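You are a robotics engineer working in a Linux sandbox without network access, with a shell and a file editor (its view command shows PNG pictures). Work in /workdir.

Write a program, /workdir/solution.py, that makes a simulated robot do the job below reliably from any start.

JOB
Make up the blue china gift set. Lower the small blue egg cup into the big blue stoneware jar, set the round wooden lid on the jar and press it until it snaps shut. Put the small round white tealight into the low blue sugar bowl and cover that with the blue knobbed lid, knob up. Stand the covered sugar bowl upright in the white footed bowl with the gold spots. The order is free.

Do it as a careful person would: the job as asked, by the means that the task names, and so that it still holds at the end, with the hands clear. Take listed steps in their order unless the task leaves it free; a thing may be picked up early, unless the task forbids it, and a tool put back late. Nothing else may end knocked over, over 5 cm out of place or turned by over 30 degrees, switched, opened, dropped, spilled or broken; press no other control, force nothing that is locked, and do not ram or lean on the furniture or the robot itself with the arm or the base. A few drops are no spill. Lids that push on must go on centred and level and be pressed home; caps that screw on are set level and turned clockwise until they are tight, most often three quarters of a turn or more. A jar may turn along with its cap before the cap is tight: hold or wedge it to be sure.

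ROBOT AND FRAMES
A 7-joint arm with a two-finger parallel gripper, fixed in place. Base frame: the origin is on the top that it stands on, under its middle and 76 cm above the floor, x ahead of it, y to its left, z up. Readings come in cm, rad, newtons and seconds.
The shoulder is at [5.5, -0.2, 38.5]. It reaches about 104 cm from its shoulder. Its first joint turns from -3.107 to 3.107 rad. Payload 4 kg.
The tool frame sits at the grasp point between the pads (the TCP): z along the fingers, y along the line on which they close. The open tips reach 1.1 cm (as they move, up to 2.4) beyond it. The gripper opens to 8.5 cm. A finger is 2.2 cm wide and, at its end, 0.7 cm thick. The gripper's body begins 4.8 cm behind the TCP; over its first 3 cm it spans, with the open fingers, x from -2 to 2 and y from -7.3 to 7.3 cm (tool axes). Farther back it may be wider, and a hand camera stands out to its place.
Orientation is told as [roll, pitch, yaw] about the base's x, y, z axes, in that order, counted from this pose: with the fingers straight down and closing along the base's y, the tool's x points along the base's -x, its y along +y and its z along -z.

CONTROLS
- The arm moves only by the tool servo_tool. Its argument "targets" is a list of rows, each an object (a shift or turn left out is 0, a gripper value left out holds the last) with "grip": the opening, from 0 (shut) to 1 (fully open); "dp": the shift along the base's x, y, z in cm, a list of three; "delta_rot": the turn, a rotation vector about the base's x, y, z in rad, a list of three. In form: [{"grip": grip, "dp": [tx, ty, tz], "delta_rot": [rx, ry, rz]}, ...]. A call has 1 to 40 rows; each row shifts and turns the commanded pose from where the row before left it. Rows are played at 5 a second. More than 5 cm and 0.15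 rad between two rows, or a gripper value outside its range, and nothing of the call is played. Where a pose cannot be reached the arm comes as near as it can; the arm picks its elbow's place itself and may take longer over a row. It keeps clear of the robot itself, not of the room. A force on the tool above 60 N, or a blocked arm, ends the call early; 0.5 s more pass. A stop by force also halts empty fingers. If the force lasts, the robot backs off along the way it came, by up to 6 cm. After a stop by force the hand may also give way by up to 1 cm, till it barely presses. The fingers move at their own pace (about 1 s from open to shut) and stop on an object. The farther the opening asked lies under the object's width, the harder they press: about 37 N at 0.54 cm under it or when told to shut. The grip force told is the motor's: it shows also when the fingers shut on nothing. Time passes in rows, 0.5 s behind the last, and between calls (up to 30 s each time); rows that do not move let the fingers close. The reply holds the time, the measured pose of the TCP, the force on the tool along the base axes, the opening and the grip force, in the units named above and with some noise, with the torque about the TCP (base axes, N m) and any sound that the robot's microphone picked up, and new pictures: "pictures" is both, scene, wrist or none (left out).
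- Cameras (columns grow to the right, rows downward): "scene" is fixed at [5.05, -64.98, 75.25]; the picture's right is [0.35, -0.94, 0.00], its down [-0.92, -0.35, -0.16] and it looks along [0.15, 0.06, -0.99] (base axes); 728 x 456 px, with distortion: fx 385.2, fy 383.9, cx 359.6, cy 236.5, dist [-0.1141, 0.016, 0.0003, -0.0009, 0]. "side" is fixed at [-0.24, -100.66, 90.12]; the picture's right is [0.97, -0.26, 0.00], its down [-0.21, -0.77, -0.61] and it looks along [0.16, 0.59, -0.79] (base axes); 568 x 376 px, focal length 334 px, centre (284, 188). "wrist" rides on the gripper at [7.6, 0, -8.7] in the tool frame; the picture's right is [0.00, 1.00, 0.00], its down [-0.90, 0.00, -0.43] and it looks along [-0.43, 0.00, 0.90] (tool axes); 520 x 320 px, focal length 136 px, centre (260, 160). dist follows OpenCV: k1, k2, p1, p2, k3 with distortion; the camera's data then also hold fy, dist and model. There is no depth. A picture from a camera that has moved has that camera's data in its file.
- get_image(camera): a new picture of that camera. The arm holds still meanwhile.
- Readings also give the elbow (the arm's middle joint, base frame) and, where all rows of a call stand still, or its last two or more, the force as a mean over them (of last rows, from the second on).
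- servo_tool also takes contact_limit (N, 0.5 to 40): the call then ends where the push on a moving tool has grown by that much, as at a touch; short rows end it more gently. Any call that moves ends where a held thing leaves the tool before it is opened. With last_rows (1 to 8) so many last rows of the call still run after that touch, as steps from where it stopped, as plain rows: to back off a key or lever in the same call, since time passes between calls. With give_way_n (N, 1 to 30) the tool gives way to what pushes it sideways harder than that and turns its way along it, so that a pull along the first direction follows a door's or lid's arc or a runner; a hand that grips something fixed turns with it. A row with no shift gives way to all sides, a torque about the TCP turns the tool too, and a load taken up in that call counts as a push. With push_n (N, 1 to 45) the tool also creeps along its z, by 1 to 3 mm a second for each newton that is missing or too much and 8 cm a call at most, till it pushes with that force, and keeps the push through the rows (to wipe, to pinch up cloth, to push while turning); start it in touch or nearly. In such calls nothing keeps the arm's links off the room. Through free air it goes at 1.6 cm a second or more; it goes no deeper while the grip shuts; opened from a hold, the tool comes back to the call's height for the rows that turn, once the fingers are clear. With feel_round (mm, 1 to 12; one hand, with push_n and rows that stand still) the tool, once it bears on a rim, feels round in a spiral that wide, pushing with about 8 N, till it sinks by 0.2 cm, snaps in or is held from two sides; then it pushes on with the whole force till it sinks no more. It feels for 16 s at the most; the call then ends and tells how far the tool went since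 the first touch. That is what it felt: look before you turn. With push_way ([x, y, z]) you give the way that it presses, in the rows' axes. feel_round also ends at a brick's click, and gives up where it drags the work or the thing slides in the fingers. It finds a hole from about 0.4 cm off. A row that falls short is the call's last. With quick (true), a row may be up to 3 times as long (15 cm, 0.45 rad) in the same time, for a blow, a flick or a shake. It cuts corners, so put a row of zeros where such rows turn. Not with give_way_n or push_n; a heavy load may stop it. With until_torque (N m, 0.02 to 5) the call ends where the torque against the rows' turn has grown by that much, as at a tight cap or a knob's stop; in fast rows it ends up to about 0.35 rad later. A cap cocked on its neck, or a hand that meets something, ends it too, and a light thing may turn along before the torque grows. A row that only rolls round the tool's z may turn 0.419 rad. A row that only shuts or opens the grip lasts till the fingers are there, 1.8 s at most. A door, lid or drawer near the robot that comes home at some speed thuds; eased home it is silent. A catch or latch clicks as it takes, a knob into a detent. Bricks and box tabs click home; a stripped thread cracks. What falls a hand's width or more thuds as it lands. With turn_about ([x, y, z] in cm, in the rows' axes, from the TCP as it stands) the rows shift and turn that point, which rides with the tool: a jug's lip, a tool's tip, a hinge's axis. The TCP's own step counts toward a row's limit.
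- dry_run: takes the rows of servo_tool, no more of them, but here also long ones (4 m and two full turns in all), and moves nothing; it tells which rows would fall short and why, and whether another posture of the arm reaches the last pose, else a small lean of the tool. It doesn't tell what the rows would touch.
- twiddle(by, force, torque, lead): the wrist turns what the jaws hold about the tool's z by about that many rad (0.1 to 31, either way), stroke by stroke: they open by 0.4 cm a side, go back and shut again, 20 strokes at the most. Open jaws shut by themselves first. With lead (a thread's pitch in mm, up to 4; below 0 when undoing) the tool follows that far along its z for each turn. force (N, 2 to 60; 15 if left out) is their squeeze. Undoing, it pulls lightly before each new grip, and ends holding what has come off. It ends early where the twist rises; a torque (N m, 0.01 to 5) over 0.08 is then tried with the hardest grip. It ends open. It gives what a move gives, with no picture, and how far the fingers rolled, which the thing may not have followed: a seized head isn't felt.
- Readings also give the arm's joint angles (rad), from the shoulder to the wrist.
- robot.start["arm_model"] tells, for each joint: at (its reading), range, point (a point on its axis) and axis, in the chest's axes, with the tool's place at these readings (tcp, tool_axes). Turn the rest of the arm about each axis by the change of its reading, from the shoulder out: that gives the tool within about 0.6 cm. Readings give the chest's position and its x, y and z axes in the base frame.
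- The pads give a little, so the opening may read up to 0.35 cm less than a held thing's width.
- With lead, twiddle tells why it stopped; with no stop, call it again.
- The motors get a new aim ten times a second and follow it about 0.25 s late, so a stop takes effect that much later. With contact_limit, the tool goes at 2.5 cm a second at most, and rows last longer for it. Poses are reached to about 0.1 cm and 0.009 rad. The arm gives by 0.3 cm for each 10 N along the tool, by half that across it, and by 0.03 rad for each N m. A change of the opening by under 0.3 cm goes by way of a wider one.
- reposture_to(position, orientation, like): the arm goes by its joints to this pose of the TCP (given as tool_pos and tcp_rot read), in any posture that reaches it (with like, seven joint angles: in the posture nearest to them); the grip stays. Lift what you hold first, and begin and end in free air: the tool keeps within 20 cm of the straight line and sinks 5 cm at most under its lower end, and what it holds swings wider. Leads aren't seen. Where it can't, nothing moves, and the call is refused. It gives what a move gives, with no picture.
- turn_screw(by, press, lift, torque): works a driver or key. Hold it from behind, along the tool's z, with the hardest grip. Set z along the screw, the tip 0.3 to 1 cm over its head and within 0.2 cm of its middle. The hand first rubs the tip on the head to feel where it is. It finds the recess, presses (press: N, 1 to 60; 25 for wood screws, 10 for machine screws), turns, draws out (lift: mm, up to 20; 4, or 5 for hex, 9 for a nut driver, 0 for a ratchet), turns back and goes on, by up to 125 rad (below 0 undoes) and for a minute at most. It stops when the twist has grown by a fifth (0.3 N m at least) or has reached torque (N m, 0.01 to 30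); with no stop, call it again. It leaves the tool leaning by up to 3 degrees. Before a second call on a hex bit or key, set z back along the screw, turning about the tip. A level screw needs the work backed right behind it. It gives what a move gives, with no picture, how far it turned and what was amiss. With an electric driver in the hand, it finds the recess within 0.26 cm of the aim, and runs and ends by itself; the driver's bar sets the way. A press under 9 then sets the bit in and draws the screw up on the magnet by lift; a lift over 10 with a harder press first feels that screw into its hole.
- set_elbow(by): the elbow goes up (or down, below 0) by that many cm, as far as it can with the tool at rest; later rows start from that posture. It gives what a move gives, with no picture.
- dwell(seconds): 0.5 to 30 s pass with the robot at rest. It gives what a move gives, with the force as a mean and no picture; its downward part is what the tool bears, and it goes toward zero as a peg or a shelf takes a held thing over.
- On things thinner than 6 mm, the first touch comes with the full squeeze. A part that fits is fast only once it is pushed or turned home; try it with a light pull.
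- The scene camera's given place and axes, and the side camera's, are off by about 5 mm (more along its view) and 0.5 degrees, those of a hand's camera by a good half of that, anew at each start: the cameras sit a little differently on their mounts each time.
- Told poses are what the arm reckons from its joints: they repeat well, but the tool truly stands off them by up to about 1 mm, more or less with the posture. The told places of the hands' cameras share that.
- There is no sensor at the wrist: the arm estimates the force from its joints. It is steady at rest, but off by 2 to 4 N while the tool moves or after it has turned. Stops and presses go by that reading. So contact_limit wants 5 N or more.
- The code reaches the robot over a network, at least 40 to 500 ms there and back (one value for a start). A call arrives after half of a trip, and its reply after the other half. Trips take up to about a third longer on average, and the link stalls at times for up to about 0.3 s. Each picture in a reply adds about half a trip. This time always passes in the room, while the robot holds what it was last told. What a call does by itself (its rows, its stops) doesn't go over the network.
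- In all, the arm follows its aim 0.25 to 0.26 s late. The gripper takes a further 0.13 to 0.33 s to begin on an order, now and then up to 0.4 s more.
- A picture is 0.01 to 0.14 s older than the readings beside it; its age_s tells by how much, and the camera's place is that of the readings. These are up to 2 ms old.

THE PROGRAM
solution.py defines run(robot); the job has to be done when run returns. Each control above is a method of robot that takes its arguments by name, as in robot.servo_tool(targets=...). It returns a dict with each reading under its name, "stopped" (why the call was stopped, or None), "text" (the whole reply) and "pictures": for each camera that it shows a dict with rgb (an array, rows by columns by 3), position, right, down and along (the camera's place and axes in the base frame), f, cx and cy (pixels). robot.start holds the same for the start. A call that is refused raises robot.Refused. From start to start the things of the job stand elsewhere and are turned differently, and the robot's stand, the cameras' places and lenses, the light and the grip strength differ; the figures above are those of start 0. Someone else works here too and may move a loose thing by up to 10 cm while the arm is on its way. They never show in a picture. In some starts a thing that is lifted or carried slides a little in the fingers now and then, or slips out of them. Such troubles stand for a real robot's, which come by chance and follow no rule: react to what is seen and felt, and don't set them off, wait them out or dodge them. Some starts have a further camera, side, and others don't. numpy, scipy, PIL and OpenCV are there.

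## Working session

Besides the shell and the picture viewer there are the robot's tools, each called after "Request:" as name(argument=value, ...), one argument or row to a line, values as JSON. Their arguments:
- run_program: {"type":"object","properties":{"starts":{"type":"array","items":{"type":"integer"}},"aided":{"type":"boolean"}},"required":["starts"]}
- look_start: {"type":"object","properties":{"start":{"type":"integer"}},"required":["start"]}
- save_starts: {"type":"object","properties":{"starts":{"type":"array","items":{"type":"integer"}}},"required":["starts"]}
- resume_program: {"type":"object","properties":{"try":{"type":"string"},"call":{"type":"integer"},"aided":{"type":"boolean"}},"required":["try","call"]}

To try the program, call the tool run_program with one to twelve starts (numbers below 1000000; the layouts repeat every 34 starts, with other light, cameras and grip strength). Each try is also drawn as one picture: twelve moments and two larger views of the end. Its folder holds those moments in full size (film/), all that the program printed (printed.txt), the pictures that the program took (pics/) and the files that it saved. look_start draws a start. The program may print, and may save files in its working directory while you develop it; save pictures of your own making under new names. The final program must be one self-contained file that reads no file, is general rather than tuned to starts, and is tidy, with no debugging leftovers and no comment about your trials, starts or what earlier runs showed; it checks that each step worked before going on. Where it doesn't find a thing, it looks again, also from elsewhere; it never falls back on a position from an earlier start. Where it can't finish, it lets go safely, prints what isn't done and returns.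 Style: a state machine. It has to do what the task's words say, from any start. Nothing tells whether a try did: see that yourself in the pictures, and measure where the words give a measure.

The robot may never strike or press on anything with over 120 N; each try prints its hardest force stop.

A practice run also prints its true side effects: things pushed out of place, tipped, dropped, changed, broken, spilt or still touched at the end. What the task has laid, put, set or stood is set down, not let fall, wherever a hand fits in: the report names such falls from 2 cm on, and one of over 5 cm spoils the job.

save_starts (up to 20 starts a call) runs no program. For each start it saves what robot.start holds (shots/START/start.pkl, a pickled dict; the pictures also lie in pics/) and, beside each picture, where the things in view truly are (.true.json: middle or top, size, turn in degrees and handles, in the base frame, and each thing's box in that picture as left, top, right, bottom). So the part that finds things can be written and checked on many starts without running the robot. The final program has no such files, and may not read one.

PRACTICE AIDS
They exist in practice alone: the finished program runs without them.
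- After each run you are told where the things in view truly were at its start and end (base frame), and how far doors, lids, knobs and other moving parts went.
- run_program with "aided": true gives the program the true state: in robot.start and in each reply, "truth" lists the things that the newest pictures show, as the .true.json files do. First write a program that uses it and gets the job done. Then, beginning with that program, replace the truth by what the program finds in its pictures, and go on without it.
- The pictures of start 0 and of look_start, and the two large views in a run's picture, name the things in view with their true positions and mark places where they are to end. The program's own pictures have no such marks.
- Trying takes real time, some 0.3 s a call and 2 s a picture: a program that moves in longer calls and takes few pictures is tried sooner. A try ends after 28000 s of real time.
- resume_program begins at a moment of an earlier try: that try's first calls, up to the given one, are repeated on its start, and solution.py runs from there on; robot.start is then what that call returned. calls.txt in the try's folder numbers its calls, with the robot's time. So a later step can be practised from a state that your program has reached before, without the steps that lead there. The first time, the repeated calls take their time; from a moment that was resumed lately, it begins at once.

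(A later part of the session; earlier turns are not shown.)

```bash
cd /workdir && cat > /tmp/ls.py <<'E'
import pickle, json, numpy as np
N=['blue egg cup','stoneware jar','lid','tealight','sugar bowl','sugar bowl lid','footed bowl']
sizes={}
for s in range(40):
    d=pickle.load(open(f'shots/{s}/start.pkl','rb'))
    T={}
    vis={}
    for c in d['pictures']:
        t=json.load(open(f'shots/{s}/pics/000_{c}.true.json'))
        for th in t['things']:
            T[th['name']]=th; vis.setdefault(th['name'],[]).append(c[:2])
    print(s, d['tool_pos'], d['tcp_rot'], d['chest position'], {c:(p['f']) for c,p in d['pictures'].items()}, d['pictures']['scene']['position'], d['pictures']['scene']['along'])
    print('    ', ' | '.join(f"{n[-8:]} {T[n].get('centre')[:2] if n in T and 'centre' in T[n] else None} {''.join(x[1] for x in vis.get(n,[]))}" for n in N))
    print('     other:', [(n,T[n].get('centre'),T[n].get('foot_top_z')) if 'size' in T[n] else T[n] for n in T if n not in N])
    for n in N:
        if n in T: sizes.setdefault(n,set()).add((tuple(T[n].get('size',[])),T[n].get('tilt'),tuple(T[n].get('foot_top_z',[]))))
print(sizes)
E
python3 /tmp/ls.py
```

```text
0 [23.38, -43.51, 36.79] [-0.002, 0.0, 0.0] [0.0, -0.01, 38.47] {'scene': 385.2, 'wrist': 135.5, 'side': 334.5} [  5.05 -64.98  75.25] [ 0.1477  0.0553 -0.9875]
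      egg cup [25.5, -16.1] cri | ware jar [4.2, -50.0] cri | lid [20.0, -35.0] cri | tealight [7.7, -61.5] cri | gar bowl [23.6, -68.4] cri | bowl lid [21.6, -50.6] cri | ted bowl [2.3, -76.2] cri
     other: [('driftwood lamp', [1.1, -30.6, 4.3], [0.0, 8.6])]
1 [47.6, -27.21, 33.47] [0.0, 0.002, 0.0] [-0.02, 0.01, 38.47] {'scene': 352.9, 'wrist': 135.5, 'side': 331.6} [39.9  49.81 76.52] [-0.2745 -0.5411 -0.7949]
      egg cup [-0.4, 24.5] cri | ware jar [47.5, 6.2] cri | lid None  | tealight [57.0, 4.9] cri | gar bowl [71.5, 25.7] cri | bowl lid [57.2, 24.2] cri | ted bowl [76.3, 2.2] cri
     other: [('woven basket', [42.8, -16.9, 8.7], [2.2, 15.2]), {'name': 'plastic wrap', 'centre': [57.9, -16.3, 3.8], 'corners': [[53.5, -20.9, 1.2], [62.4, -20.6, 1.2], [61.9, -11.4, 1.3], [53.3, -11.9, 1.2]], 'top_z': 6.9, 'box': [175, 185, 210, 218]}, {'name': 'fringed towel', 'centre': [42.5, -16.2, 2.0], 'corners': [[36.3, -23.5, 2.7], [48.6, -23.3, 2.3], [48.6, -8.5, 2.9], [36.4, -9.1, 3.0]], 'top_z': 4.5, 'own_corners': [[48.6, -22.1, 2.3], [36.3, -22.2, 1.6], [36.4, -22.9, 3.7], [48.6, -22.5, 3.3]], 'lies_open': 0.26, 'box': [202, 166, 248, 192]}, ('espresso cup', [57.9, -15.2, 3.7], [0.6, 6.8]), {'name': 'towel tassel', 'centre': [33.6, -16.5, 2.2], 'corners': [[35.9, -16.7, 2.8], [35.9, -16.7, 2.8], [31.7, -16.3, 1.0], [31.7, -16.3, 1.0]], 'top_z': 2.8}, ('round wooden tray', [42.0, -16.7, 1.1], [0.0, 2.2]), ('square saucer', [57.8, -16.3, 0.7], [0.0, 1.4])]
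2 [45.42, -7.19, 44.17] [0.0, 0.0, 0.0] [0.0, 0.01, 38.49] {'scene': 364.5, 'wrist': 135.5, 'side': 333.6} [ 40.05 -49.83  75.3 ] [ 0.1273  0.4891 -0.8629]
      egg cup [26.8, 11.8] cri | ware jar [36.8, -28.5] cri | lid [38.9, -10.6] cri | tealight [53.2, -38.1] cri | gar bowl [70.4, -34.6] cri | bowl lid [51.3, -21.3] cri | ted bowl [55.5, -52.3] cri
     other: []
3 [33.76, 38.45, 36.11] [0.0, -0.002, 0.0] [-0.0, 0.0, 38.48] {'scene': 376.7, 'wrist': 135.5, 'side': 374.9} [ 22.22 -49.78  75.44] [ 0.6373  0.6181 -0.4602]
      egg cup [11.9, 24.7] cri | ware jar [57.3, 7.6] cri | lid [35.0, 20.0] cri | tealight [61.6, -2.0] cri | gar bowl [67.4, 22.4] cri | bowl lid [53.2, 23.4] cri | ted bowl [76.3, 2.3] cri
     other: []
4 [46.01, -0.0, 39.64] [0.0, -0.002, -0.002] [-0.02, -0.0, 38.48] {'scene': 358.6, 'wrist': 135.5, 'side': 380.7} [ 5.22 49.93 75.33] [ 0.6108 -0.2207 -0.7604]
      egg cup [8.5, 24.5] cri | ware jar [50.1, 8.6] cri | lid None  | tealight [66.0, 3.8] cri | gar bowl [70.4, 20.2] cri | bowl lid [50.6, 23.0] cri | ted bowl [76.3, 2.2] cri
     other: [('woven basket', [42.8, -16.9, 8.7], [2.2, 15.2]), ('driftwood lamp', [30.7, 1.1, 4.3], [0.0, 8.6]), {'name': 'towel tassel', 'centre': [33.6, -14.6, 2.2], 'corners': [[35.9, -15.1, 2.8], [35.9, -15.1, 2.8], [31.7, -14.3, 0.8], [31.7, -14.3, 0.8]], 'top_z': 2.8}, {'name': 'plastic wrap', 'centre': [57.9, -16.3, 3.8], 'corners': [[53.5, -20.9, 1.2], [62.4, -20.6, 1.2], [61.9, -11.4, 1.3], [53.3, -11.9, 1.2]], 'top_z': 6.9, 'box': [166, 185, 210, 223]}, {'name': 'fringed towel', 'centre': [42.5, -16.2, 2.0], 'corners': [[36.3, -23.5, 2.7], [48.6, -23.3, 2.3], [48.6, -8.5, 2.9], [36.4, -9.1, 3.0]], 'top_z': 4.5, 'own_corners': [[48.6, -22.1, 2.3], [36.3, -22.2, 1.6], [36.4, -22.9, 3.7], [48.6, -22.5, 3.3]],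 'lies_open': 0.26, 'box': [195, 167, 254, 195]}, ('espresso cup', [57.9, -15.2, 3.7], [0.6, 6.8]), ('round wooden tray', [42.0, -16.7, 1.1], [0.0, 2.2])]
5 [32.12, 32.92, 42.66] [0.0, 0.0, 0.0] [-0.0, -0.02, 38.49] {'scene': 398.3, 'wrist': 135.5, 'side': 406.3} [40.03 64.71 59.39] [ 0.0794 -0.8016 -0.5926]
      egg cup [17.5, 23.8] cri | ware jar [50.7, 4.0] cri | lid [35.0, 20.0] cri | tealight [63.6, -2.9] cri | gar bowl [70.9, 19.3] cri | bowl lid [48.2, 21.1] cri | ted bowl [76.3, 2.3] cri
     other: []
6 [44.76, -10.33, 40.6] [0.0, 0.0, 0.0] [0.01, 0.01, 38.46] {'scene': 318.6, 'wrist': 135.5, 'side': 461.1} [22.21 49.83 59.37] [ 0.567  -0.4847 -0.666 ]
      egg cup [14.3, 24.2] cri | ware jar [47.0, 0.2] cri | lid None  | tealight [61.7, 0.2] cri | gar bowl [70.6, 24.4] cri | bowl lid [54.5, 14.2] cri | ted bowl [76.3, 2.2] cri
     other: [('woven basket', [42.8, -16.9, 8.7], [2.2, 15.2]), {'name': 'plastic wrap', 'centre': [57.9, -16.3, 3.8], 'corners': [[53.5, -20.9, 1.2], [62.4, -20.6, 1.2], [61.9, -11.4, 1.3], [53.3, -11.9, 1.2]], 'top_z': 6.9, 'box': [235, 147, 274, 175]}, {'name': 'fringed towel', 'centre': [42.5, -16.2, 2.0], 'corners': [[36.3, -23.5, 2.7], [48.6, -23.3, 2.3], [48.6, -8.5, 2.9], [36.4, -9.1, 3.0]], 'top_z': 4.5, 'own_corners': [[48.6, -22.1, 2.3], [36.3, -22.2, 1.6], [36.4, -22.9, 3.7], [48.6, -22.5, 3.3]], 'lies_open': 0.26, 'box': [269, 174, 332, 204]}, {'name': 'towel tassel', 'centre': [33.6, -16.5, 2.2], 'corners': [[35.9, -16.7, 2.8], [35.9, -16.7, 2.8], [31.7, -16.3, 1.0], [31.7, -16.3, 1.0]], 'top_z': 2.8, 'box': [319, 189, 334, 202]}, ('espresso cup', [57.9, -15.2, 3.7], [0.6, 6.8]), ('round wooden tray', [42.0, -16.7, 1.1], [0.0, 2.2])]
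7 [53.68, -8.57, 40.13] [-0.002, 0.0, -0.002] [-0.0, 0.01, 38.48] {'scene': 318.6, 'wrist': 135.5, 'side': 516.5} [22.25 64.88 59.38] [ 0.7017 -0.3407 -0.6258]
      egg cup [16.4, 20.5] cri | ware jar [49.8, 1.8] cri | lid None  | tealight [65.7, 1.7] cri | gar bowl [80.9, 26.4] cri | bowl lid [47.6, 24.1] cri | ted bowl [76.3, 2.2] cri
     other: [('woven basket', [42.8, -16.9, 8.7], [2.2, 15.2]), {'name': 'plastic wrap', 'centre': [57.9, -16.3, 3.8], 'corners': [[53.5, -20.9, 1.2], [62.4, -20.6, 1.2], [61.9, -11.4, 1.3], [53.3, -11.9, 1.2]], 'top_z': 6.9, 'box': [229, 331, 300, 376]}, ('espresso cup', [57.9, -15.2, 3.7], [0.6, 6.8]), ('square saucer', [57.8, -16.3, 0.7], [0.0, 1.4]), {'name': 'fringed towel', 'centre': [42.5, -16.2, 2.0], 'corners': [[36.3, -23.5, 2.7], [48.6, -23.3, 2.3], [48.6, -8.5, 2.9], [36.4, -9.1, 3.0]], 'top_z': 4.5, 'own_corners': [[48.6, -22.1, 2.3], [36.3, -22.2, 1.6], [36.4, -22.9, 3.7], [48.6, -22.5, 3.3]], 'lies_open': 0.26, 'box': [133, 307, 236, 375]}, ('round wooden tray', [42.0, -16.7, 1.1], [0.0, 2.2]), {'name': 'towel tassel', 'centre': [33.6, -14.6, 2.2], 'corners': [[35.9, -15.1, 2.8], [35.9, -15.1, 2.8], [31.7, -14.3, 0.8], [31.7, -14.3, 0.8]], 'top_z': 2.8}]
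8 [49.53, 19.91, 43.21] [0.0, 0.0, 0.0] [-0.0, -0.0, 38.48] {'scene': 378.9, 'wrist': 135.5, 'side': 442.6} [40.08 64.73 59.39] [ 0.226  -0.7619 -0.607 ]
      egg cup [18.6, 27.3] cri | ware jar [49.0, 2.3] cri | lid [35.0, 20.0] cri | tealight [65.6, -1.8] cri | gar bowl [71.0, 20.7] cri | bowl lid [57.9, 19.5] cri | ted bowl [76.3, 2.2] cri
     other: []
9 [44.99, 29.19, 39.6] [0.0, 0.0, -0.004] [-0.0, -0.0, 38.48] {'scene': 405.0, 'wrist': 135.5, 'side': 342.7} [ 5.11 64.77 75.35] [ 0.2957 -0.6294 -0.7186]
      egg cup [8.1, 25.9] cri | ware jar [48.5, 10.4] cri | lid [35.0, 20.0] cri | tealight [72.4, 15.8] cri | gar bowl [63.3, 11.2] cri | bowl lid [48.1, 24.2] cri | ted bowl [76.3, 2.2] cri
     other: []
10 [52.82, -12.73, 34.29] [0.0, -0.001, -0.002] [-0.0, -0.01, 38.48] {'scene': 420.1, 'wrist': 135.5, 'side': 354.7} [40.01 49.76 75.34] [ 0.0206 -0.6712 -0.741 ]
      egg cup [23.5, 21.0] cri | ware jar [51.4, 8.2] cri | lid None  | tealight [63.2, 5.2] cri | gar bowl [72.4, 25.5] cri | bowl lid [56.9, 26.3] cri | ted bowl [76.3, 2.2] cri
     other: [('woven basket', [42.8, -16.9, 8.7], [2.2, 15.2]), {'name': 'plastic wrap', 'centre': [57.9, -16.3, 3.8], 'corners': [[53.5, -20.9, 1.2], [62.4, -20.6, 1.2], [61.9, -11.4, 1.3], [53.3, -11.9, 1.2]], 'top_z': 6.9, 'box': [169, 233, 213, 274]}, ('espresso cup', [57.9, -15.2, 3.7], [0.6, 6.8]), {'name': 'fringed towel', 'centre': [42.5, -16.2, 2.0], 'corners': [[36.3, -23.5, 2.7], [48.6, -23.3, 2.3], [48.6, -8.5, 2.9], [36.4, -9.1, 3.0]], 'top_z': 4.5, 'own_corners': [[48.6, -22.1, 2.3], [36.3, -22.2, 1.6], [36.4, -22.9, 3.7], [48.6, -22.5, 3.3]], 'lies_open': 0.26, 'box': [169, 196, 225, 226]}, ('square saucer', [57.8, -16.3, 0.7], [0.0, 1.4]), ('round wooden tray', [42.0, -16.7, 1.1], [0.0, 2.2]), {'name': 'towel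 tassel', 'centre': [33.7, -13.1, 2.0], 'corners': [[35.9, -13.5, 2.9], [35.9, -13.5, 2.9], [32.0, -12.9, 0.5], [32.0, -12.9, 0.5]], 'top_z': 2.9}]
11 [-20.31, -41.25, 35.73] [0.0, 0.0, 0.0] [0.0, 0.0, 38.49] {'scene': 318.8, 'wrist': 135.5, 'side': 419.4} [ 21.91 -49.95  75.26] [-0.2357  0.1292 -0.9632]
      egg cup [25.2, -18.1] cri | ware jar [7.9, -49.8] cri | lid None  | tealight [6.6, -61.8] cri | gar bowl [21.5, -70.9] cri | bowl lid [26.5, -49.5] cri | ted bowl [2.3, -76.2] cri
     other: [('woven basket', [-16.9, -42.8, 8.7], [2.2, 15.2]), {'name': 'fringed towel', 'centre': [-16.1, -42.5, 2.0], 'corners': [[-23.5, -36.3, 2.7], [-23.3, -48.6, 2.3], [-8.4, -48.6, 2.9], [-9.1, -36.4, 3.0]], 'top_z': 4.5, 'own_corners': [[-22.0, -48.6, 2.3], [-22.2, -36.4, 1.6], [-22.9, -36.4, 3.7], [-22.5, -48.6, 3.3]], 'lies_open': 0.26, 'box': [208, 157, 267, 182]}, {'name': 'towel tassel', 'centre': [-10.1, -34.7, 2.2], 'corners': [[-10.8, -36.2, 4.1], [-10.8, -36.2, 4.1], [-10.1, -33.0, 0.3], [-10.1, -33.0, 0.3]], 'top_z': 4.1, 'box': [265, 159, 278, 169]}, ('round wooden tray', [-16.6, -42.1, 1.1], [0.0, 2.2])]
12 [40.15, -22.43, 42.31] [0.0, 0.0, 0.0] [0.01, -0.0, 38.47] {'scene': 360.0, 'wrist': 135.5, 'side': 376.1} [22.12 49.81 75.33] [ 0.3348 -0.5521 -0.7636]
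      egg cup [1.7, 26.1] cri | ware jar [45.5, 6.5] cri | lid None  | tealight [65.7, 1.3] cri | gar bowl [68.4, 23.2] cri | bowl lid [49.5, 24.1] cri | ted bowl [76.3, 2.2] cri
     other: [('woven basket', [42.8, -16.9, 8.7], [2.2, 15.2]), {'name': 'towel tassel', 'centre': [34.7, -10.2, 2.2], 'corners': [[36.2, -10.8, 4.1], [36.2, -10.8, 4.1], [33.0, -10.1, 0.3], [33.0, -10.1, 0.3]], 'top_z': 4.1, 'box': [248, 160, 259, 166]}, {'name': 'fringed towel', 'centre': [42.5, -16.2, 2.0], 'corners': [[36.3, -23.5, 2.7], [48.6, -23.3, 2.3], [48.6, -8.5, 2.9], [36.4, -9.1, 3.0]], 'top_z': 4.5, 'own_corners': [[48.6, -22.1, 2.3], [36.3, -22.2, 1.6], [36.4, -22.9, 3.7], [48.6, -22.5, 3.3]], 'lies_open': 0.26, 'box': [201, 163, 250, 184]}, ('round wooden tray', [42.0, -16.7, 1.1], [0.0, 2.2])]
13 [45.14, -11.16, 42.81] [-0.002, 0.004, 0.002] [0.01, 0.0, 38.48] {'scene': 392.6, 'wrist': 135.5, 'side': 370.0} [22.15 49.83 75.33] [ 0.437  -0.4766 -0.7628]
      egg cup [23.9, 27.1] cri | ware jar [51.4, 9.8] cri | lid None  | tealight [65.4, 11.4] cri | gar bowl [78.8, 25.6] cri | bowl lid [62.6, 25.3] cri | ted bowl [76.3, 2.2] cri
     other: [('woven basket', [42.8, -16.9, 8.7], [2.2, 15.2]), {'name': 'plastic wrap', 'centre': [57.9, -16.3, 3.8], 'corners': [[53.5, -20.9, 1.2], [62.4, -20.6, 1.2], [61.9, -11.4, 1.3], [53.3, -11.9, 1.2]], 'top_z': 6.9, 'box': [174, 272, 221, 319]}, {'name': 'fringed towel', 'centre': [42.5, -16.2, 2.0], 'corners': [[36.3, -23.5, 2.7], [48.6, -23.3, 2.3], [48.6, -8.5, 2.9], [36.4, -9.1, 3.0]], 'top_z': 4.5, 'own_corners': [[48.6, -22.1, 2.3], [36.3, -22.2, 1.6], [36.4, -22.9, 3.7], [48.6, -22.5, 3.3]], 'lies_open': 0.26, 'box': [170, 230, 213, 272]}, {'name': 'towel tassel', 'centre': [33.6, -16.5, 2.2], 'corners': [[35.9, -16.7, 2.8], [35.9, -16.7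, 2.8], [31.7, -16.3, 1.0], [31.7, -16.3, 1.0]], 'top_z': 2.8}, ('espresso cup', [57.9, -15.2, 3.7], [0.6, 6.8]), ('round wooden tray', [42.0, -16.7, 1.1], [0.0, 2.2])]
14 [52.44, -0.43, 38.83] [0.0, 0.0, 0.0] [0.02, -0.01, 38.49] {'scene': 354.8, 'wrist': 135.5, 'side': 444.9} [ 22.   -64.81  75.3 ] [ 0.0089  0.5321 -0.8467]
      egg cup [28.6, 7.1] cri | ware jar [35.1, -30.5] cri | lid [38.9, -10.6] cri | tealight [50.6, -36.2] cri | gar bowl [56.9, -28.9] cri | bowl lid [49.4, -19.1] cri | ted bowl [55.5, -52.3] cri
     other: []
15 [45.22, 10.57, 43.51] [0.0, -0.002, 0.0] [-0.0, -0.01, 38.49] {'scene': 393.2, 'wrist': 135.5, 'side': 388.4} [ 5.24 64.91 75.36] [ 0.6585 -0.28   -0.6985]
      egg cup [24.0, 25.7] cri | ware jar [50.5, 10.0] cri | lid [35.0, 20.0] cri | tealight [70.1, 12.5] cri | gar bowl [76.4, 25.1] cri | bowl lid [54.9, 25.2] cri | ted bowl [76.3, 2.3] cri
     other: [('driftwood lamp', [30.6, 1.1, 4.3], [0.0, 8.6])]
16 [33.83, 31.26, 37.34] [0.002, 0.0, 0.0] [0.02, -0.01, 38.48] {'scene': 357.1, 'wrist': 135.5, 'side': 393.9} [40.01 49.74 59.37] [ 0.02   -0.744  -0.6678]
      egg cup [23.1, 23.8] cri | ware jar [46.4, 1.3] cri | lid [35.0, 20.0] cri | tealight [49.1, 12.2] cri | gar bowl [70.7, 20.3] cri | bowl lid [58.1, 18.1] cri | ted bowl [76.3, 2.3] cri
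     other: [('driftwood lamp', [30.6, 1.1, 4.3], [0.0, 8.6])]
17 [42.17, -1.01, 38.84] [0.0, -0.001, -0.003] [-0.02, 0.01, 38.47] {'scene': 373.0, 'wrist': 135.5, 'side': 357.8} [40.03 49.73 59.38] [ 0.0768 -0.77   -0.6334]
      egg cup [14.6, 23.9] cri | ware jar [48.9, 4.3] cri | lid None  | tealight [60.1, -1.2] cri | gar bowl [70.6, 16.1] cri | bowl lid [55.5, 24.9] cri | ted bowl [76.3, 2.2] cri
     other: [('woven basket', [42.8, -16.9, 8.7], [2.2, 15.2]), ('driftwood lamp', [30.7, 1.1, 4.3], [0.0, 8.6]), {'name': 'towel tassel', 'centre': [33.6, -16.5, 2.2], 'corners': [[35.9, -16.7, 2.8], [35.9, -16.7, 2.8], [31.7, -16.3, 1.0], [31.7, -16.3, 1.0]], 'top_z': 2.8}, {'name': 'fringed towel', 'centre': [42.5, -16.2, 2.0], 'corners': [[36.3, -23.5, 2.7], [48.6, -23.3, 2.3], [48.6, -8.5, 2.9], [36.4, -9.1, 3.0]], 'top_z': 4.5, 'own_corners': [[48.6, -22.1, 2.3], [36.3, -22.2, 1.6], [36.4, -22.9, 3.7], [48.6, -22.5, 3.3]], 'lies_open': 0.26, 'box': [172, 199, 215, 231]}, {'name': 'plastic wrap', 'centre': [57.9, -16.3, 3.8], 'corners': [[53.5, -20.9, 1.2], [62.4, -20.6, 1.2], [61.9, -11.4, 1.3], [53.3, -11.9, 1.2]], 'top_z': 6.9, 'box': [166, 240, 208, 281]}, ('round wooden tray', [42.0, -16.7, 1.1], [0.0, 2.2])]
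18 [36.91, 36.01, 39.86] [0.0, -0.002, -0.002] [0.01, -0.01, 38.48] {'scene': 368.9, 'wrist': 135.5, 'side': 516.5} [ 5.37 64.89 59.36] [ 0.8029 -0.2548 -0.5389]
      egg cup [23.6, 21.8] cri | ware jar [44.4, 2.7] cri | lid [35.0, 20.0] cri | tealight [63.1, -3.4] cri | gar bowl [68.1, 22.8] cri | bowl lid [51.3, 17.5] cri | ted bowl [76.3, 2.2] cri
     other: []
19 [36.99, 27.33, 35.9] [0.0, 0.0, -0.002] [-0.01, -0.01, 38.48] {'scene': 444.8, 'wrist': 135.5, 'side': 442.7} [40.05 49.78 59.33] [ 0.1414 -0.6194 -0.7722]
      egg cup [11.6, 24.8] cri | ware jar [48.2, 5.1] cri | lid [35.0, 20.0] cri | tealight [60.6, 6.3] cri | gar bowl [65.9, 16.9] cri | bowl lid [51.3, 19.6] cri | ted bowl [76.3, 2.2] cri
     other: [('driftwood lamp', [30.7, 1.1, 4.3], [0.0, 8.6])]
20 [40.17, -22.48, 41.21] [-0.002, -0.002, -0.002] [0.01, 0.01, 38.49] {'scene': 318.7, 'wrist': 135.5, 'side': 389.2} [40.18 64.74 59.42] [ 0.4885 -0.712  -0.5044]
      egg cup [21.9, 24.1] cri | ware jar [47.3, 4.1] cri | lid None  | tealight [59.9, 14.3] cri | gar bowl [76.2, 25.7] cri | bowl lid [58.2, 22.6] cri | ted bowl [76.3, 2.2] cri
     other: [('woven basket', [42.8, -16.9, 8.7], [2.2, 15.2]), {'name': 'towel tassel', 'centre': [34.7, -10.2, 2.2], 'corners': [[36.2, -10.8, 4.1], [36.2, -10.8, 4.1], [33.0, -10.1, 0.3], [33.0, -10.1, 0.3]], 'top_z': 4.1}, {'name': 'fringed towel', 'centre': [42.5, -16.2, 2.0], 'corners': [[36.3, -23.5, 2.7], [48.6, -23.3, 2.3], [48.6, -8.5, 2.9], [36.4, -9.1, 3.0]], 'top_z': 4.5, 'own_corners': [[48.6, -22.1, 2.3], [36.3, -22.2, 1.6], [36.4, -22.9, 3.7], [48.6, -22.5, 3.3]], 'lies_open': 0.26, 'box': [169, 206, 228, 240]}, ('round wooden tray', [42.0, -16.7, 1.1], [0.0, 2.2])]
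< truncated lines 64-72 >
...s': [[18.8, -50.0, 2.3], [10.0, -41.4, 1.6], [9.5, -42.0, 3.7], [18.4, -50.3, 3.3]], 'lies_open': 0.26, 'box': [199, 177, 246, 199]}, {'name': 'towel tassel', 'centre': [8.9, -39.4, 1.8], 'corners': [[10.3, -40.7, 3.2], [10.3, -40.7, 3.2], [8.0, -37.7, 0.3], [8.0, -37.7, 0.3]], 'top_z': 3.2}, ('round wooden tray', [18.0, -41.5, 1.1], [0.0, 2.2]), {'name': 'plastic wrap', 'centre': [29.4, -52.4, 3.8], 'corners': [[23.1, -52.6, 1.2], [29.6, -58.6, 1.2], [35.7, -51.8, 1.3], [29.3, -46.1, 1.2]], 'top_z': 6.9, 'box': [195, 203, 231, 236]}]
24 [45.96, 2.2, 41.66] [0.002, -0.002, -0.002] [0.01, 0.0, 38.5] {'scene': 411.9, 'wrist': 135.5, 'side': 437.4} [40.07 49.81 75.31] [ 0.1852 -0.5505 -0.814 ]
      egg cup [7.3, 25.8] cri | ware jar [58.7, 1.2] cri | lid None  | tealight [59.7, 11.7] cri | gar bowl [56.2, 25.4] cri | bowl lid [47.1, 13.9] cri | ted bowl [76.3, 2.2] cri
     other: [('woven basket', [42.8, -16.9, 8.7], [2.2, 15.2]), ('driftwood lamp', [30.7, 1.1, 4.3], [0.0, 8.6]), {'name': 'towel tassel', 'centre': [33.6, -14.6, 2.2], 'corners': [[35.9, -15.1, 2.8], [35.9, -15.1, 2.8], [31.7, -14.3, 0.8], [31.7, -14.3, 0.8]], 'top_z': 2.8, 'box': [251, 142, 262, 148]}, {'name': 'plastic wrap', 'centre': [57.9, -16.3, 3.8], 'corners': [[53.5, -20.9, 1.2], [62.4, -20.6, 1.2], [61.9, -11.4, 1.3], [53.3, -11.9, 1.2]], 'top_z': 6.9, 'box': [151, 139, 193, 172]}, {'name': 'fringed towel', 'centre': [42.5, -16.2, 2.0], 'corners': [[36.3, -23.5, 2.7], [48.6, -23.3, 2.3], [48.6, -8.5, 2.9], [36.4, -9.1, 3.0]], 'top_z': 4.5, 'own_corners': [[48.6, -22.1, 2.3], [36.3, -22.2, 1.6], [36.4, -22.9, 3.7], [48.6, -22.5, 3.3]], 'lies_open': 0.26, 'box': [201, 149, 249, 171]}, ('espresso cup', [57.9, -15.2, 3.7], [0.6, 6.8])]
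25 [40.93, -21.0, 43.19] [-0.002, 0.0, 0.0] [-0.0, -0.03, 38.49] {'scene': 359.5, 'wrist': 135.5, 'side': 369.9} [40.   49.74 75.36] [ 0.0022 -0.7235 -0.6903]
      egg cup [24.3, 19.7] cri | ware jar [51.3, 3.9] cri | lid None  | tealight [63.7, 15.1] cri | gar bowl [70.2, 25.6] cri | bowl lid [51.3, 19.4] cri | ted bowl [76.3, 2.2] cri
     other: [('woven basket', [42.8, -16.9, 8.7], [2.2, 15.2]), {'name': 'fringed towel', 'centre': [42.5, -16.2, 2.0], 'corners': [[36.3, -23.5, 2.7], [48.6, -23.3, 2.3], [48.6, -8.5, 2.9], [36.4, -9.1, 3.0]], 'top_z': 4.5, 'own_corners': [[48.6, -22.1, 2.3], [36.3, -22.2, 1.6], [36.4, -22.9, 3.7], [48.6, -22.5, 3.3]], 'lies_open': 0.26, 'box': [179, 210, 236, 246]}, {'name': 'towel tassel', 'centre': [33.7, -13.1, 2.0], 'corners': [[35.9, -13.5, 2.9], [35.9, -13.5, 2.9], [32.0, -12.9, 0.5], [32.0, -12.9, 0.5]], 'top_z': 2.9}, {'name': 'plastic wrap', 'centre': [57.9, -16.3, 3.8], 'corners': [[53.5, -20.9, 1.2], [62.4, -20.6, 1.2], [61.9, -11.4, 1.3], [53.3, -11.9, 1.2]], 'top_z': 6.9, 'box': [189, 250, 236, 295]}, ('round wooden tray', [42.0, -16.7, 1.1], [0.0, 2.2])]
26 [48.84, -4.46, 39.16] [0.0, 0.0, 0.0] [-0.01, 0.01, 38.48] {'scene': 426.6, 'wrist': 135.5, 'side': 364.2} [22.18 64.78 59.39] [ 0.5109 -0.6146 -0.601 ]
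      egg cup [17.2, 23.9] cri | ware jar [47.7, 4.0] cri | lid None  | tealight [59.5, 1.2] cri | gar bowl [72.5, 24.4] cri | bowl lid [48.6, 17.1] cri | ted bowl [76.3, 2.3] cri
     other: [('woven basket', [42.8, -16.9, 8.7], [2.2, 15.2]), {'name': 'plastic wrap', 'centre': [57.9, -16.3, 3.8], 'corners': [[53.5, -20.8, 1.2], [62.4, -20.5, 1.2], [61.9, -11.4, 1.3], [53.3, -11.9, 1.2]], 'top_z': 6.9, 'box': [159, 252, 204, 297]}, {'name': 'lamp switch', 'centre': [33.6, 1.9, 4.7], 'handles': [[33.6, 1.9, 7.2], [33.6, 1.9, 2.2]], 'moves': 'slides', 'axis': [0.0, 0.0, -1.0], 'now': 0.0, 'shut_open': [0.0, 0.7]}, ('espresso cup', [57.9, -15.1, 3.7], [0.6, 6.8]), {'name': 'fringed towel', 'centre': [42.5, -16.1, 2.0], 'corners': [[36.3, -23.5, 2.7], [48.6, -23.3, 2.3], [48.6, -8.5, 2.9], [36.4, -9.1, 3.0]], 'top_z': 4.5, 'own_corners': [[48.6, -22.0, 2.3], [36.3, -22.2, 1.6], [36.4, -22.9, 3.7], [48.6, -22.5, 3.3]], 'lies_open': 0.26, 'box': [158, 207, 205, 247]}, {'name': 'towel tassel', 'centre': [33.7, -13.1, 2.0], 'corners': [[35.9, -13.5, 2.9], [35.9, -13.5, 2.9], [32.0, -12.9, 0.5], [32.0, -12.9, 0.5]], 'top_z': 2.9}, ('round wooden tray', [42.0, -16.6, 1.1], [0.0, 2.2]), ('driftwood lamp', [30.6, 1.1, 4.3], [0.0, 8.6])]
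27 [19.16, -41.82, 42.59] [0.0, 0.0, 0.0] [-0.01, -0.0, 38.47] {'scene': 332.5, 'wrist': 135.5, 'side': 516.5} [ 39.75 -50.04  59.36] [-0.7103 -0.1032 -0.6963]
      egg cup [25.0, -16.2] cri | ware jar [8.7, -51.6] cri | lid [20.0, -35.0] cri | tealight [7.7, -63.5] cri | gar bowl [26.0, -86.7] cri | bowl lid [22.3, -63.5] cri | ted bowl [2.3, -76.2] cri
     other: [('driftwood lamp', [1.1, -30.6, 4.3], [0.0, 8.6])]
28 [45.67, 5.49, 39.44] [0.0, 0.0, 0.0] [-0.01, 0.02, 38.48] {'scene': 379.3, 'wrist': 135.5, 'side': 382.2} [22.14 49.92 75.28] [ 0.3823 -0.2221 -0.8969]
      egg cup [5.0, 25.7] cri | ware jar [49.7, 8.2] cri | lid [35.0, 20.0] cri | tealight [57.5, -5.4] cri | gar bowl [71.8, 22.9] cri | bowl lid [55.8, 24.3] cri | ted bowl [76.3, 2.2] cri
     other: [('woven basket', [42.8, -16.9, 8.7], [2.2, 15.2]), ('driftwood lamp', [30.7, 1.1, 4.3], [0.0, 8.6]), {'name': 'towel tassel', 'centre': [33.6, -14.6, 2.2], 'corners': [[35.9, -15.1, 2.8], [35.9, -15.1, 2.8], [31.7, -14.3, 0.8], [31.7, -14.3, 0.8]], 'top_z': 2.8}, {'name': 'plastic wrap', 'centre': [57.9, -16.3, 3.8], 'corners': [[53.5, -20.9, 1.2], [62.4, -20.6, 1.2], [61.9, -11.4, 1.3], [53.3, -11.9, 1.2]], 'top_z': 6.9, 'box': [160, 175, 201, 211]}, {'name': 'fringed towel', 'centre': [42.5, -16.2, 2.0], 'corners': [[36.3, -23.5, 2.7], [48.6, -23.3, 2.3], [48.6, -8.5, 2.9], [36.4, -9.1, 3.0]], 'top_z': 4.5, 'own_corners': [[48.6, -22.1, 2.3], [36.3, -22.2, 1.6], [36.4, -22.9, 3.7], [48.6, -22.5, 3.3]], 'lies_open': 0.26, 'box': [195, 160, 249, 187]}, ('espresso cup', [57.9, -15.2, 3.7], [0.6, 6.8])]
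29 [47.07, 18.93, 36.68] [0.0, 0.0, -0.002] [-0.0, -0.0, 38.47] {'scene': 392.4, 'wrist': 135.5, 'side': 516.5} [22.17 64.84 75.33] [ 0.4617 -0.4497 -0.7646]
      egg cup [24.8, 22.4] cri | ware jar [51.1, 1.9] cri | lid [35.0, 20.0] cri | tealight [64.9, 9.8] cri | gar bowl [67.2, 23.9] cri | bowl lid [52.7, 25.7] cri | ted bowl [76.3, 2.3] cri
     other: [('driftwood lamp', [30.6, 1.1, 4.3], [0.0, 8.6])]
30 [54.09, 5.09, 34.63] [0.0, 0.0, 0.0] [0.01, -0.02, 38.48] {'scene': 406.9, 'wrist': 135.5, 'side': 335.9} [ 22.21 -49.85  59.36] [ 0.5912  0.4093 -0.6949]
      egg cup [30.3, 1.9] cri | ware jar [38.2, -32.7] cri | lid [38.9, -10.6] cri | tealight [44.3, -47.2] cri | gar bowl [64.5, -37.5] cri | bowl lid [55.9, -25.7] cri | ted bowl [55.5, -52.3] cri
     other: []
31 [43.78, 32.23, 36.46] [0.0, 0.0, -0.002] [-0.0, -0.0, 38.48] {'scene': 370.9, 'wrist': 135.5, 'side': 418.2} [ 5.08 64.72 59.4 ] [ 0.2136 -0.8015 -0.5586]
      egg cup [13.8, 23.7] cri | ware jar [46.9, 5.7] cri | lid [35.0, 20.0] cri | tealight [61.3, 6.6] cri | gar bowl [62.0, 18.9] cri | bowl lid [49.0, 22.1] cri | ted bowl [76.3, 2.2] cri
     other: []
32 [45.8, 0.61, 35.18] [0.0, 0.0, 0.0] [-0.02, 0.0, 38.47] {'scene': 370.6, 'wrist': 135.5, 'side': 437.9} [22.07 49.81 75.31] [ 0.1907 -0.5454 -0.8162]
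      egg cup [7.3, 26.3] cri | ware jar [49.9, 8.6] cri | lid None  | tealight [62.8, -1.9] cri | gar bowl [66.2, 23.3] cri | bowl lid [49.3, 23.8] cri | ted bowl [76.3, 2.2] cri
     other: [('woven basket', [42.8, -16.9, 8.7], [2.2, 15.2]), ('driftwood lamp', [30.7, 1.1, 4.3], [0.0, 8.6]), {'name': 'towel tassel', 'centre': [33.6, -14.6, 2.2], 'corners': [[35.9, -15.1, 2.8], [35.9, -15.1, 2.8], [31.7, -14.3, 0.8], [31.7, -14.3, 0.8]], 'top_z': 2.8, 'box': [255, 158, 269, 166]}, {'name': 'plastic wrap', 'centre': [57.9, -16.3, 3.8], 'corners': [[53.5, -20.9, 1.2], [62.4, -20.6, 1.2], [61.9, -11.4, 1.3], [53.3, -11.9, 1.2]], 'top_z': 6.9, 'box': [161, 140, 200, 174]}, {'name': 'fringed towel', 'centre': [42.5, -16.2, 2.0], 'corners': [[36.3, -23.5, 2.7], [48.6, -23.3, 2.3], [48.6, -8.5, 2.9], [36.4, -9.1, 3.0]], 'top_z': 4.5, 'own_corners': [[48.6, -22.1, 2.3], [36.3, -22.2, 1.6], [36.4, -22.9, 3.7], [48.6, -22.5, 3.3]], 'lies_open': 0.26, 'box': [209, 139, 253, 178]}, ('espresso cup', [57.9, -15.2, 3.7], [0.6, 6.8]), ('round wooden tray', [42.0, -16.7, 1.1], [0.0, 2.2])]
33 [13.57, -42.86, 33.67] [0.0, 0.0, 0.0] [0.01, -0.02, 38.48] {'scene': 433.3, 'wrist': 135.5, 'side': 349.4} [ 39.94 -49.94  75.26] [-0.1618  0.1573 -0.9742]
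      egg cup [32.0, 1.8] cri | ware jar [41.1, -28.6] cri | lid None  | tealight [51.3, -36.6] cri | gar bowl [65.4, -34.3] cri | bowl lid [51.5, -18.0] cri | ted bowl [55.5, -52.3] cri
     other: [('woven basket', [18.3, -42.2, 8.7], [2.2, 15.2]), {'name': 'towel tassel', 'centre': [16.1, -32.2, 1.8], 'corners': [[16.9, -33.9, 3.3], [16.9, -33.9, 3.3], [14.8, -30.9, 0.3], [14.8, -30.9, 0.3]], 'top_z': 3.3}, {'name': 'fringed towel', 'centre': [18.6, -41.5, 2.0], 'corners': [[9.0, -42.3, 2.7], [17.9, -50.9, 2.3], [28.4, -40.3, 2.9], [19.3, -32.1, 3.0]], 'top_z': 4.5, 'own_corners': [[18.8, -50.0, 2.3], [10.0, -41.4, 1.6], [9.5, -42.0, 3.7], [18.4, -50.3, 3.3]], 'lies_open': 0.26, 'box': [196, 219, 244, 254]}, ('round wooden tray', [18.0, -41.5, 1.1], [0.0, 2.2])]
34 [31.63, -33.4, 42.75] [0.0, 0.0, 0.0] [0.01, -0.02, 38.49] {'scene': 382.3, 'wrist': 135.5, 'side': 323.3} [  5.15 -50.04  75.28] [ 0.4211 -0.1277 -0.898 ]
      egg cup [25.5, -16.1] cri | ware jar [4.2, -50.0] cri | lid [20.0, -35.0] cri | tealight [7.7, -61.5] cri | gar bowl [23.6, -68.4] cri | bowl lid [21.6, -50.6] cri | ted bowl [2.3, -76.3] cri
     other: []
35 [30.1, 34.79, 35.83] [0.002, 0.0, 0.0] [-0.01, -0.02, 38.49] {'scene': 406.8, 'wrist': 135.5, 'side': 459.7} [40.05 64.78 60.53] [ 0.129  -0.6388 -0.7585]
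      egg cup [-0.4, 24.5] cri | ware jar [47.5, 6.2] cri | lid [35.0, 20.0] cri | tealight [57.0, 4.9] cri | gar bowl [71.5, 25.7] cri | bowl lid [57.2, 24.2] cri | ted bowl [76.3, 2.2] cri
     other: []
36 [25.52, -42.2, 35.13] [0.0, 0.0, 0.0] [0.01, -0.0, 38.48] {'scene': 434.7, 'wrist': 135.5, 'side': 382.6} [ 40.02 -64.8   59.31] [ 0.0602  0.5565 -0.8287]
      egg cup [26.8, 11.8] cri | ware jar [36.8, -28.5] cri | lid None  | tealight [53.2, -38.1] cri | gar bowl [70.4, -34.6] cri | bowl lid [51.3, -21.3] cri | ted bowl [55.5, -52.3] cri
     other: [('woven basket', [18.3, -42.2, 8.7], [2.2, 15.2]), {'name': 'plastic wrap', 'centre': [29.4, -52.4, 3.8], 'corners': [[23.1, -52.6, 1.2], [29.6, -58.6, 1.2], [35.7, -51.8, 1.3], [29.3, -46.1, 1.2]], 'top_z': 6.9, 'box': [146, 267, 202, 319]}, ('espresso cup', [30.3, -51.7, 3.7], [0.6, 6.8]), {'name': 'fringed towel', 'centre': [18.6, -41.5, 2.0], 'corners': [[9.0, -42.3, 2.7], [17.9, -50.9, 2.3], [28.4, -40.3, 2.9], [19.3, -32.1, 3.0]], 'top_z': 4.5, 'own_corners': [[18.8, -50.0, 2.3], [10.0, -41.4, 1.6], [9.5, -42.0, 3.7], [18.4, -50.3, 3.3]], 'lies_open': 0.26, 'box': [134, 228, 200, 270]}, ('round wooden tray', [18.0, -41.5, 1.1], [0.0, 2.2]), {'name': 'towel tassel', 'centre': [10.9, -36.6, 2.2], 'corners': [[12.5, -38.4, 2.7], [12.5, -38.4, 2.7], [9.6, -35.2, 1.0], [9.6, -35.2, 1.0]], 'top_z': 2.7}, ('square saucer', [29.4, -52.4, 0.7], [0.0, 1.4]), {'name': 'lamp switch', 'centre': [25.1, -22.4, 4.7], 'handles': [[25.1, -22.4, 7.2], [25.1, -22.4, 2.2]], 'moves': 'slides', 'axis': [0.0, 0.0, -1.0], 'now': 0.0, 'shut_open': [0.0, 0.7]}]
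37 [29.69, 35.09, 40.64] [0.0, 0.0, 0.0] [-0.01, 0.01, 38.48] {'scene': 419.7, 'wrist': 135.5, 'side': 362.8} [ 22.08 -49.69  75.45] [ 0.2208  0.8729 -0.435 ]
      egg cup [11.9, 24.7] cri | ware jar [57.3, 7.6] cri | lid [35.0, 20.0] cri | tealight [61.6, -2.0] cri | gar bowl [67.4, 22.4] cri | bowl lid [53.2, 23.4] cri | ted bowl [76.3, 2.2] cri
     other: []
38 [53.26, -10.8, 35.74] [0.0, -0.002, 0.0] [0.0, -0.01, 38.48] {'scene': 433.7, 'wrist': 135.5, 'side': 376.6} [39.93 49.79 75.33] [-0.1932 -0.5979 -0.7779]
      egg cup [8.5, 24.5] cri | ware jar [50.1, 8.6] cri | lid None  | tealight [66.0, 3.8] cri | gar bowl [70.4, 20.2] cri | bowl lid [50.6, 23.0] cri | ted bowl [76.3, 2.2] cri
     other: [('woven basket', [42.8, -16.9, 8.7], [2.2, 15.2]), {'name': 'plastic wrap', 'centre': [57.9, -16.3, 3.8], 'corners': [[53.5, -20.9, 1.2], [62.4, -20.6, 1.2], [61.9, -11.4, 1.3], [53.3, -11.9, 1.2]], 'top_z': 6.9, 'box': [164, 186, 209, 226]}, ('espresso cup', [57.9, -15.2, 3.7], [0.6, 6.8]), ('square saucer', [57.8, -16.3, 0.7], [0.0, 1.4]), {'name': 'fringed towel', 'centre': [42.5, -16.2, 2.0], 'corners': [[36.3, -23.5, 2.7], [48.6, -23.3, 2.3], [48.6, -8.5, 2.9], [36.4, -9.1, 3.0]], 'top_z': 4.5, 'own_corners': [[48.6, -22.1, 2.3], [36.3, -22.2, 1.6], [36.4, -22.9, 3.7], [48.6, -22.5, 3.3]], 'lies_open': 0.26, 'box': [190, 168, 253, 196]}, ('round wooden tray', [42.0, -16.7, 1.1], [0.0, 2.2]), {'name': 'towel tassel', 'centre': [33.6, -14.6, 2.2], 'corners': [[35.9, -15.1, 2.8], [35.9, -15.1, 2.8], [31.7, -14.3, 0.8], [31.7, -14.3, 0.8]], 'top_z': 2.8}]
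39 [43.81, -20.22, 38.31] [0.002, -0.002, 0.002] [0.0, 0.0, 38.47] {'scene': 365.5, 'wrist': 135.5, 'side': 435.3} [39.93 49.74 59.37] [-0.204  -0.7355 -0.6461]
      egg cup [17.5, 23.8] cri | ware jar [50.7, 4.0] cri | lid None  | tealight [63.6, -2.9] cri | gar bowl [70.9, 19.3] cri | bowl lid [48.2, 21.1] cri | ted bowl [76.3, 2.3] cri
     other: [('woven basket', [42.8, -16.9, 8.7], [2.2, 15.2]), {'name': 'fringed towel', 'centre': [42.5, -16.1, 2.0], 'corners': [[36.3, -23.5, 2.7], [48.6, -23.3, 2.3], [48.6, -8.5, 2.9], [36.4, -9.1, 3.0]], 'top_z': 4.5, 'own_corners': [[48.6, -22.0, 2.3], [36.3, -22.2, 1.6], [36.4, -22.9, 3.7], [48.6, -22.5, 3.3]], 'lies_open': 0.26, 'box': [208, 144, 261, 169]}, {'name': 'plastic wrap', 'centre': [57.9, -16.3, 3.8], 'corners': [[53.5, -20.8, 1.2], [62.4, -20.5, 1.2], [61.9, -11.4, 1.3], [53.3, -11.9, 1.2]], 'top_z': 6.9, 'box': [155, 136, 200, 178]}, {'name': 'towel tassel', 'centre': [33.6, -14.6, 2.2], 'corners': [[35.9, -15.1, 2.8], [35.9, -15.1, 2.8], [31.7, -14.2, 0.8], [31.7, -14.2, 0.8]], 'top_z': 2.8, 'box': [263, 136, 273, 141]}, ('round wooden tray', [42.0, -16.6, 1.1], [0.0, 2.2]), ('espresso cup', [57.9, -15.1, 3.7], [0.6, 6.8])]
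{'blue egg cup': {((5.0, 5.0, 6.2), 0, (0.0, 6.2))}, 'stoneware jar': {((11.1, 11.1, 12.2), 0, (0.0, 12.2))}, 'lid': {((11.5, 11.5, 2.7), 0, (0.0, 2.7))}, 'tealight': {((3.8, 3.8, 1.7), 0, (0.0, 1.7))}, 'sugar bowl': {((8.9, 8.9, 6.5), 0, (0.0, 6.5))}, 'sugar bowl lid': {((7.8, 7.8, 3.6), 0, (0.0, 3.6))}, 'footed bowl': {((13.2, 13.2, 6.9), 0, (0.0, 6.9))}}
```

```bash
cd /workdir && mkdir -p v && cat > mont.py <<'E'
import cv2, numpy as np, sys
def mont(ims, cols, out, labels=None, scale=1):
    h=max(i.shape[0] for i in ims); w=max(i.shape[1] for i in ims)
    rows=(len(ims)+cols-1)//cols
    M=np.zeros((rows*h,cols*w,3),np.uint8)
    for k,i in enumerate(ims):
        r,c=divmod(k,cols); M[r*h:r*h+i.shape[0],c*w:c*w+i.shape[1]]=i
        if labels is not None: cv2.putText(M,str(labels[k]),(c*w+3,r*h+14),0,0.5,(0,255,255),1)
    if scale!=1: M=cv2.resize(M,None,fx=scale,fy=scale,interpolation=cv2.INTER_AREA if scale<1 else cv2.INTER_CUBIC)
    cv2.imwrite(out,M)
E
python3 -c "
from mont import *
S=[1,2,3,4,5,6]
mont([cv2.imread(f'shots/{s}/pics/000_scene.png') for s in S],2,'v/a.png',S)
"
```

```text
(no output)
```

View /workdir/v/a.png

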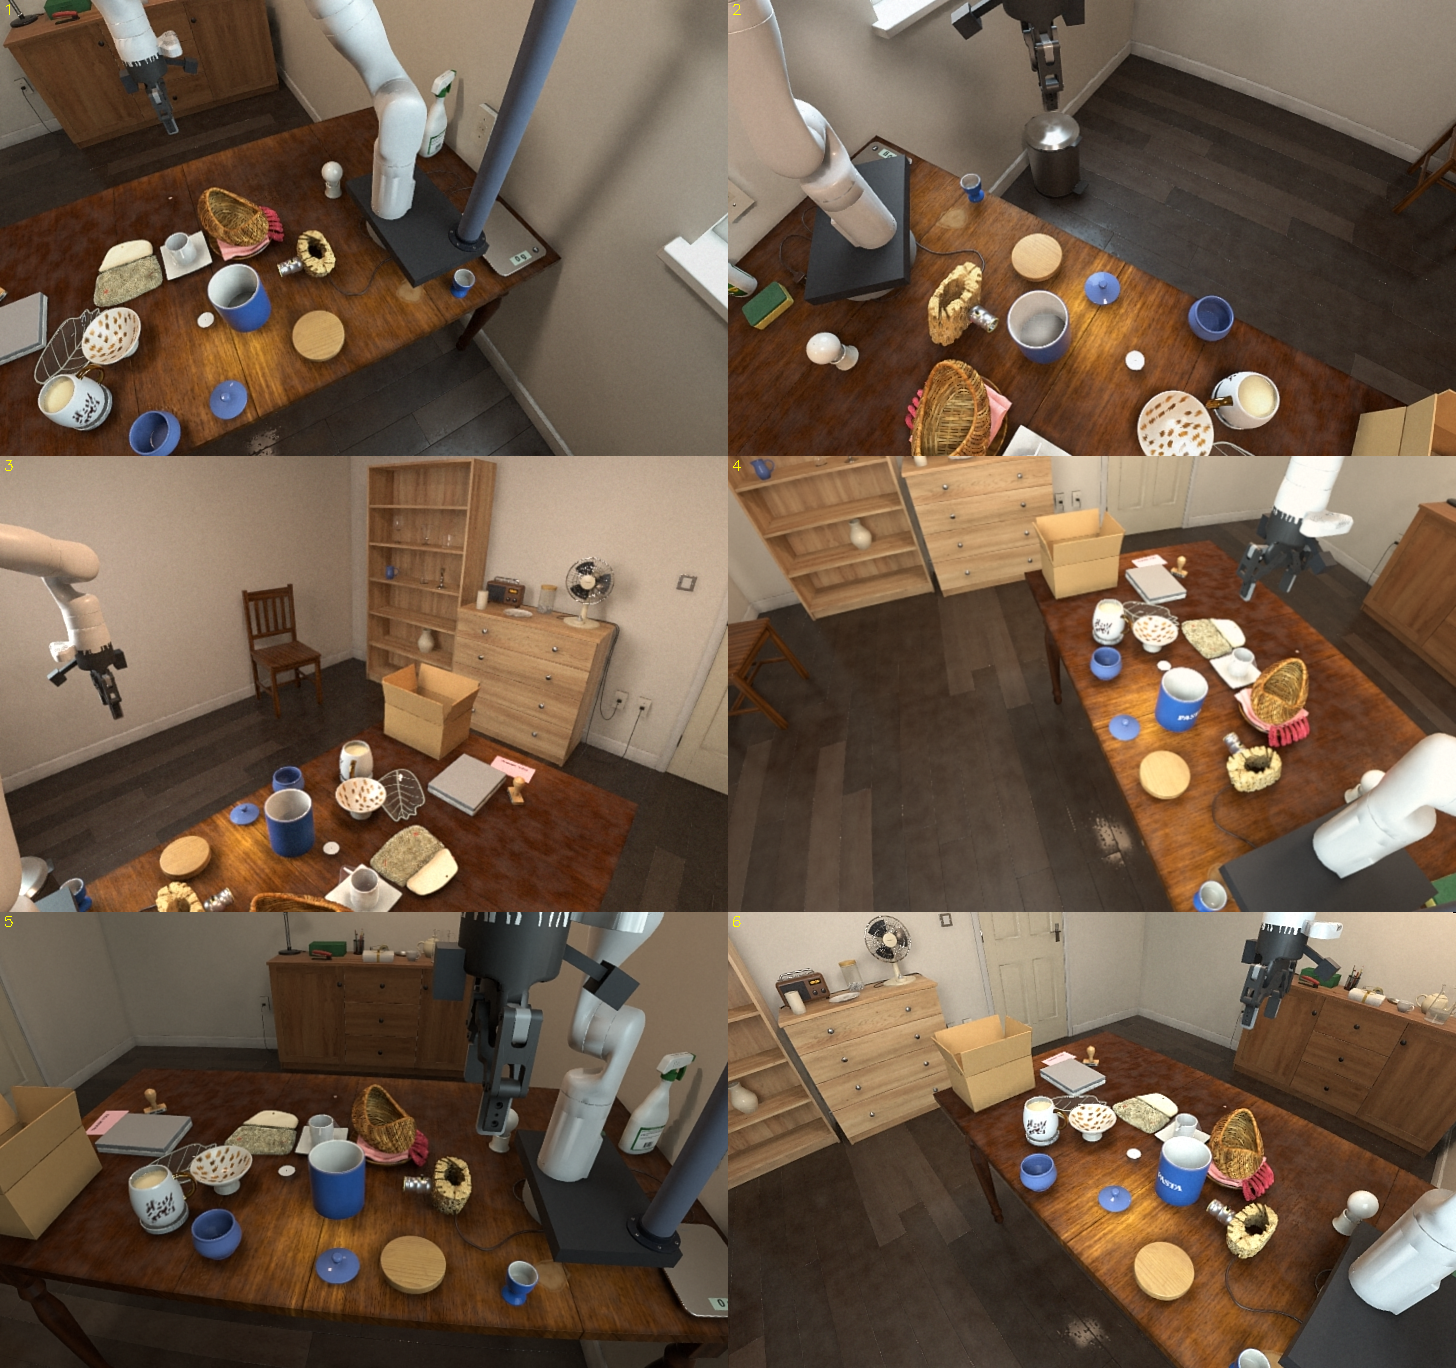

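```bash
cd /workdir && python3 -c "
from mont import *
S=[1,2,3,12,27,30]
ims=[]
for s in S: ims+= [cv2.imread(f'shots/{s}/pics/000_side.png'),cv2.imread(f'shots/{s}/pics/000_wrist.png')]
mont(ims[0::2]+ims[1::2],3,'v/a.png',S+S)
"
```

```text
(no output)
```

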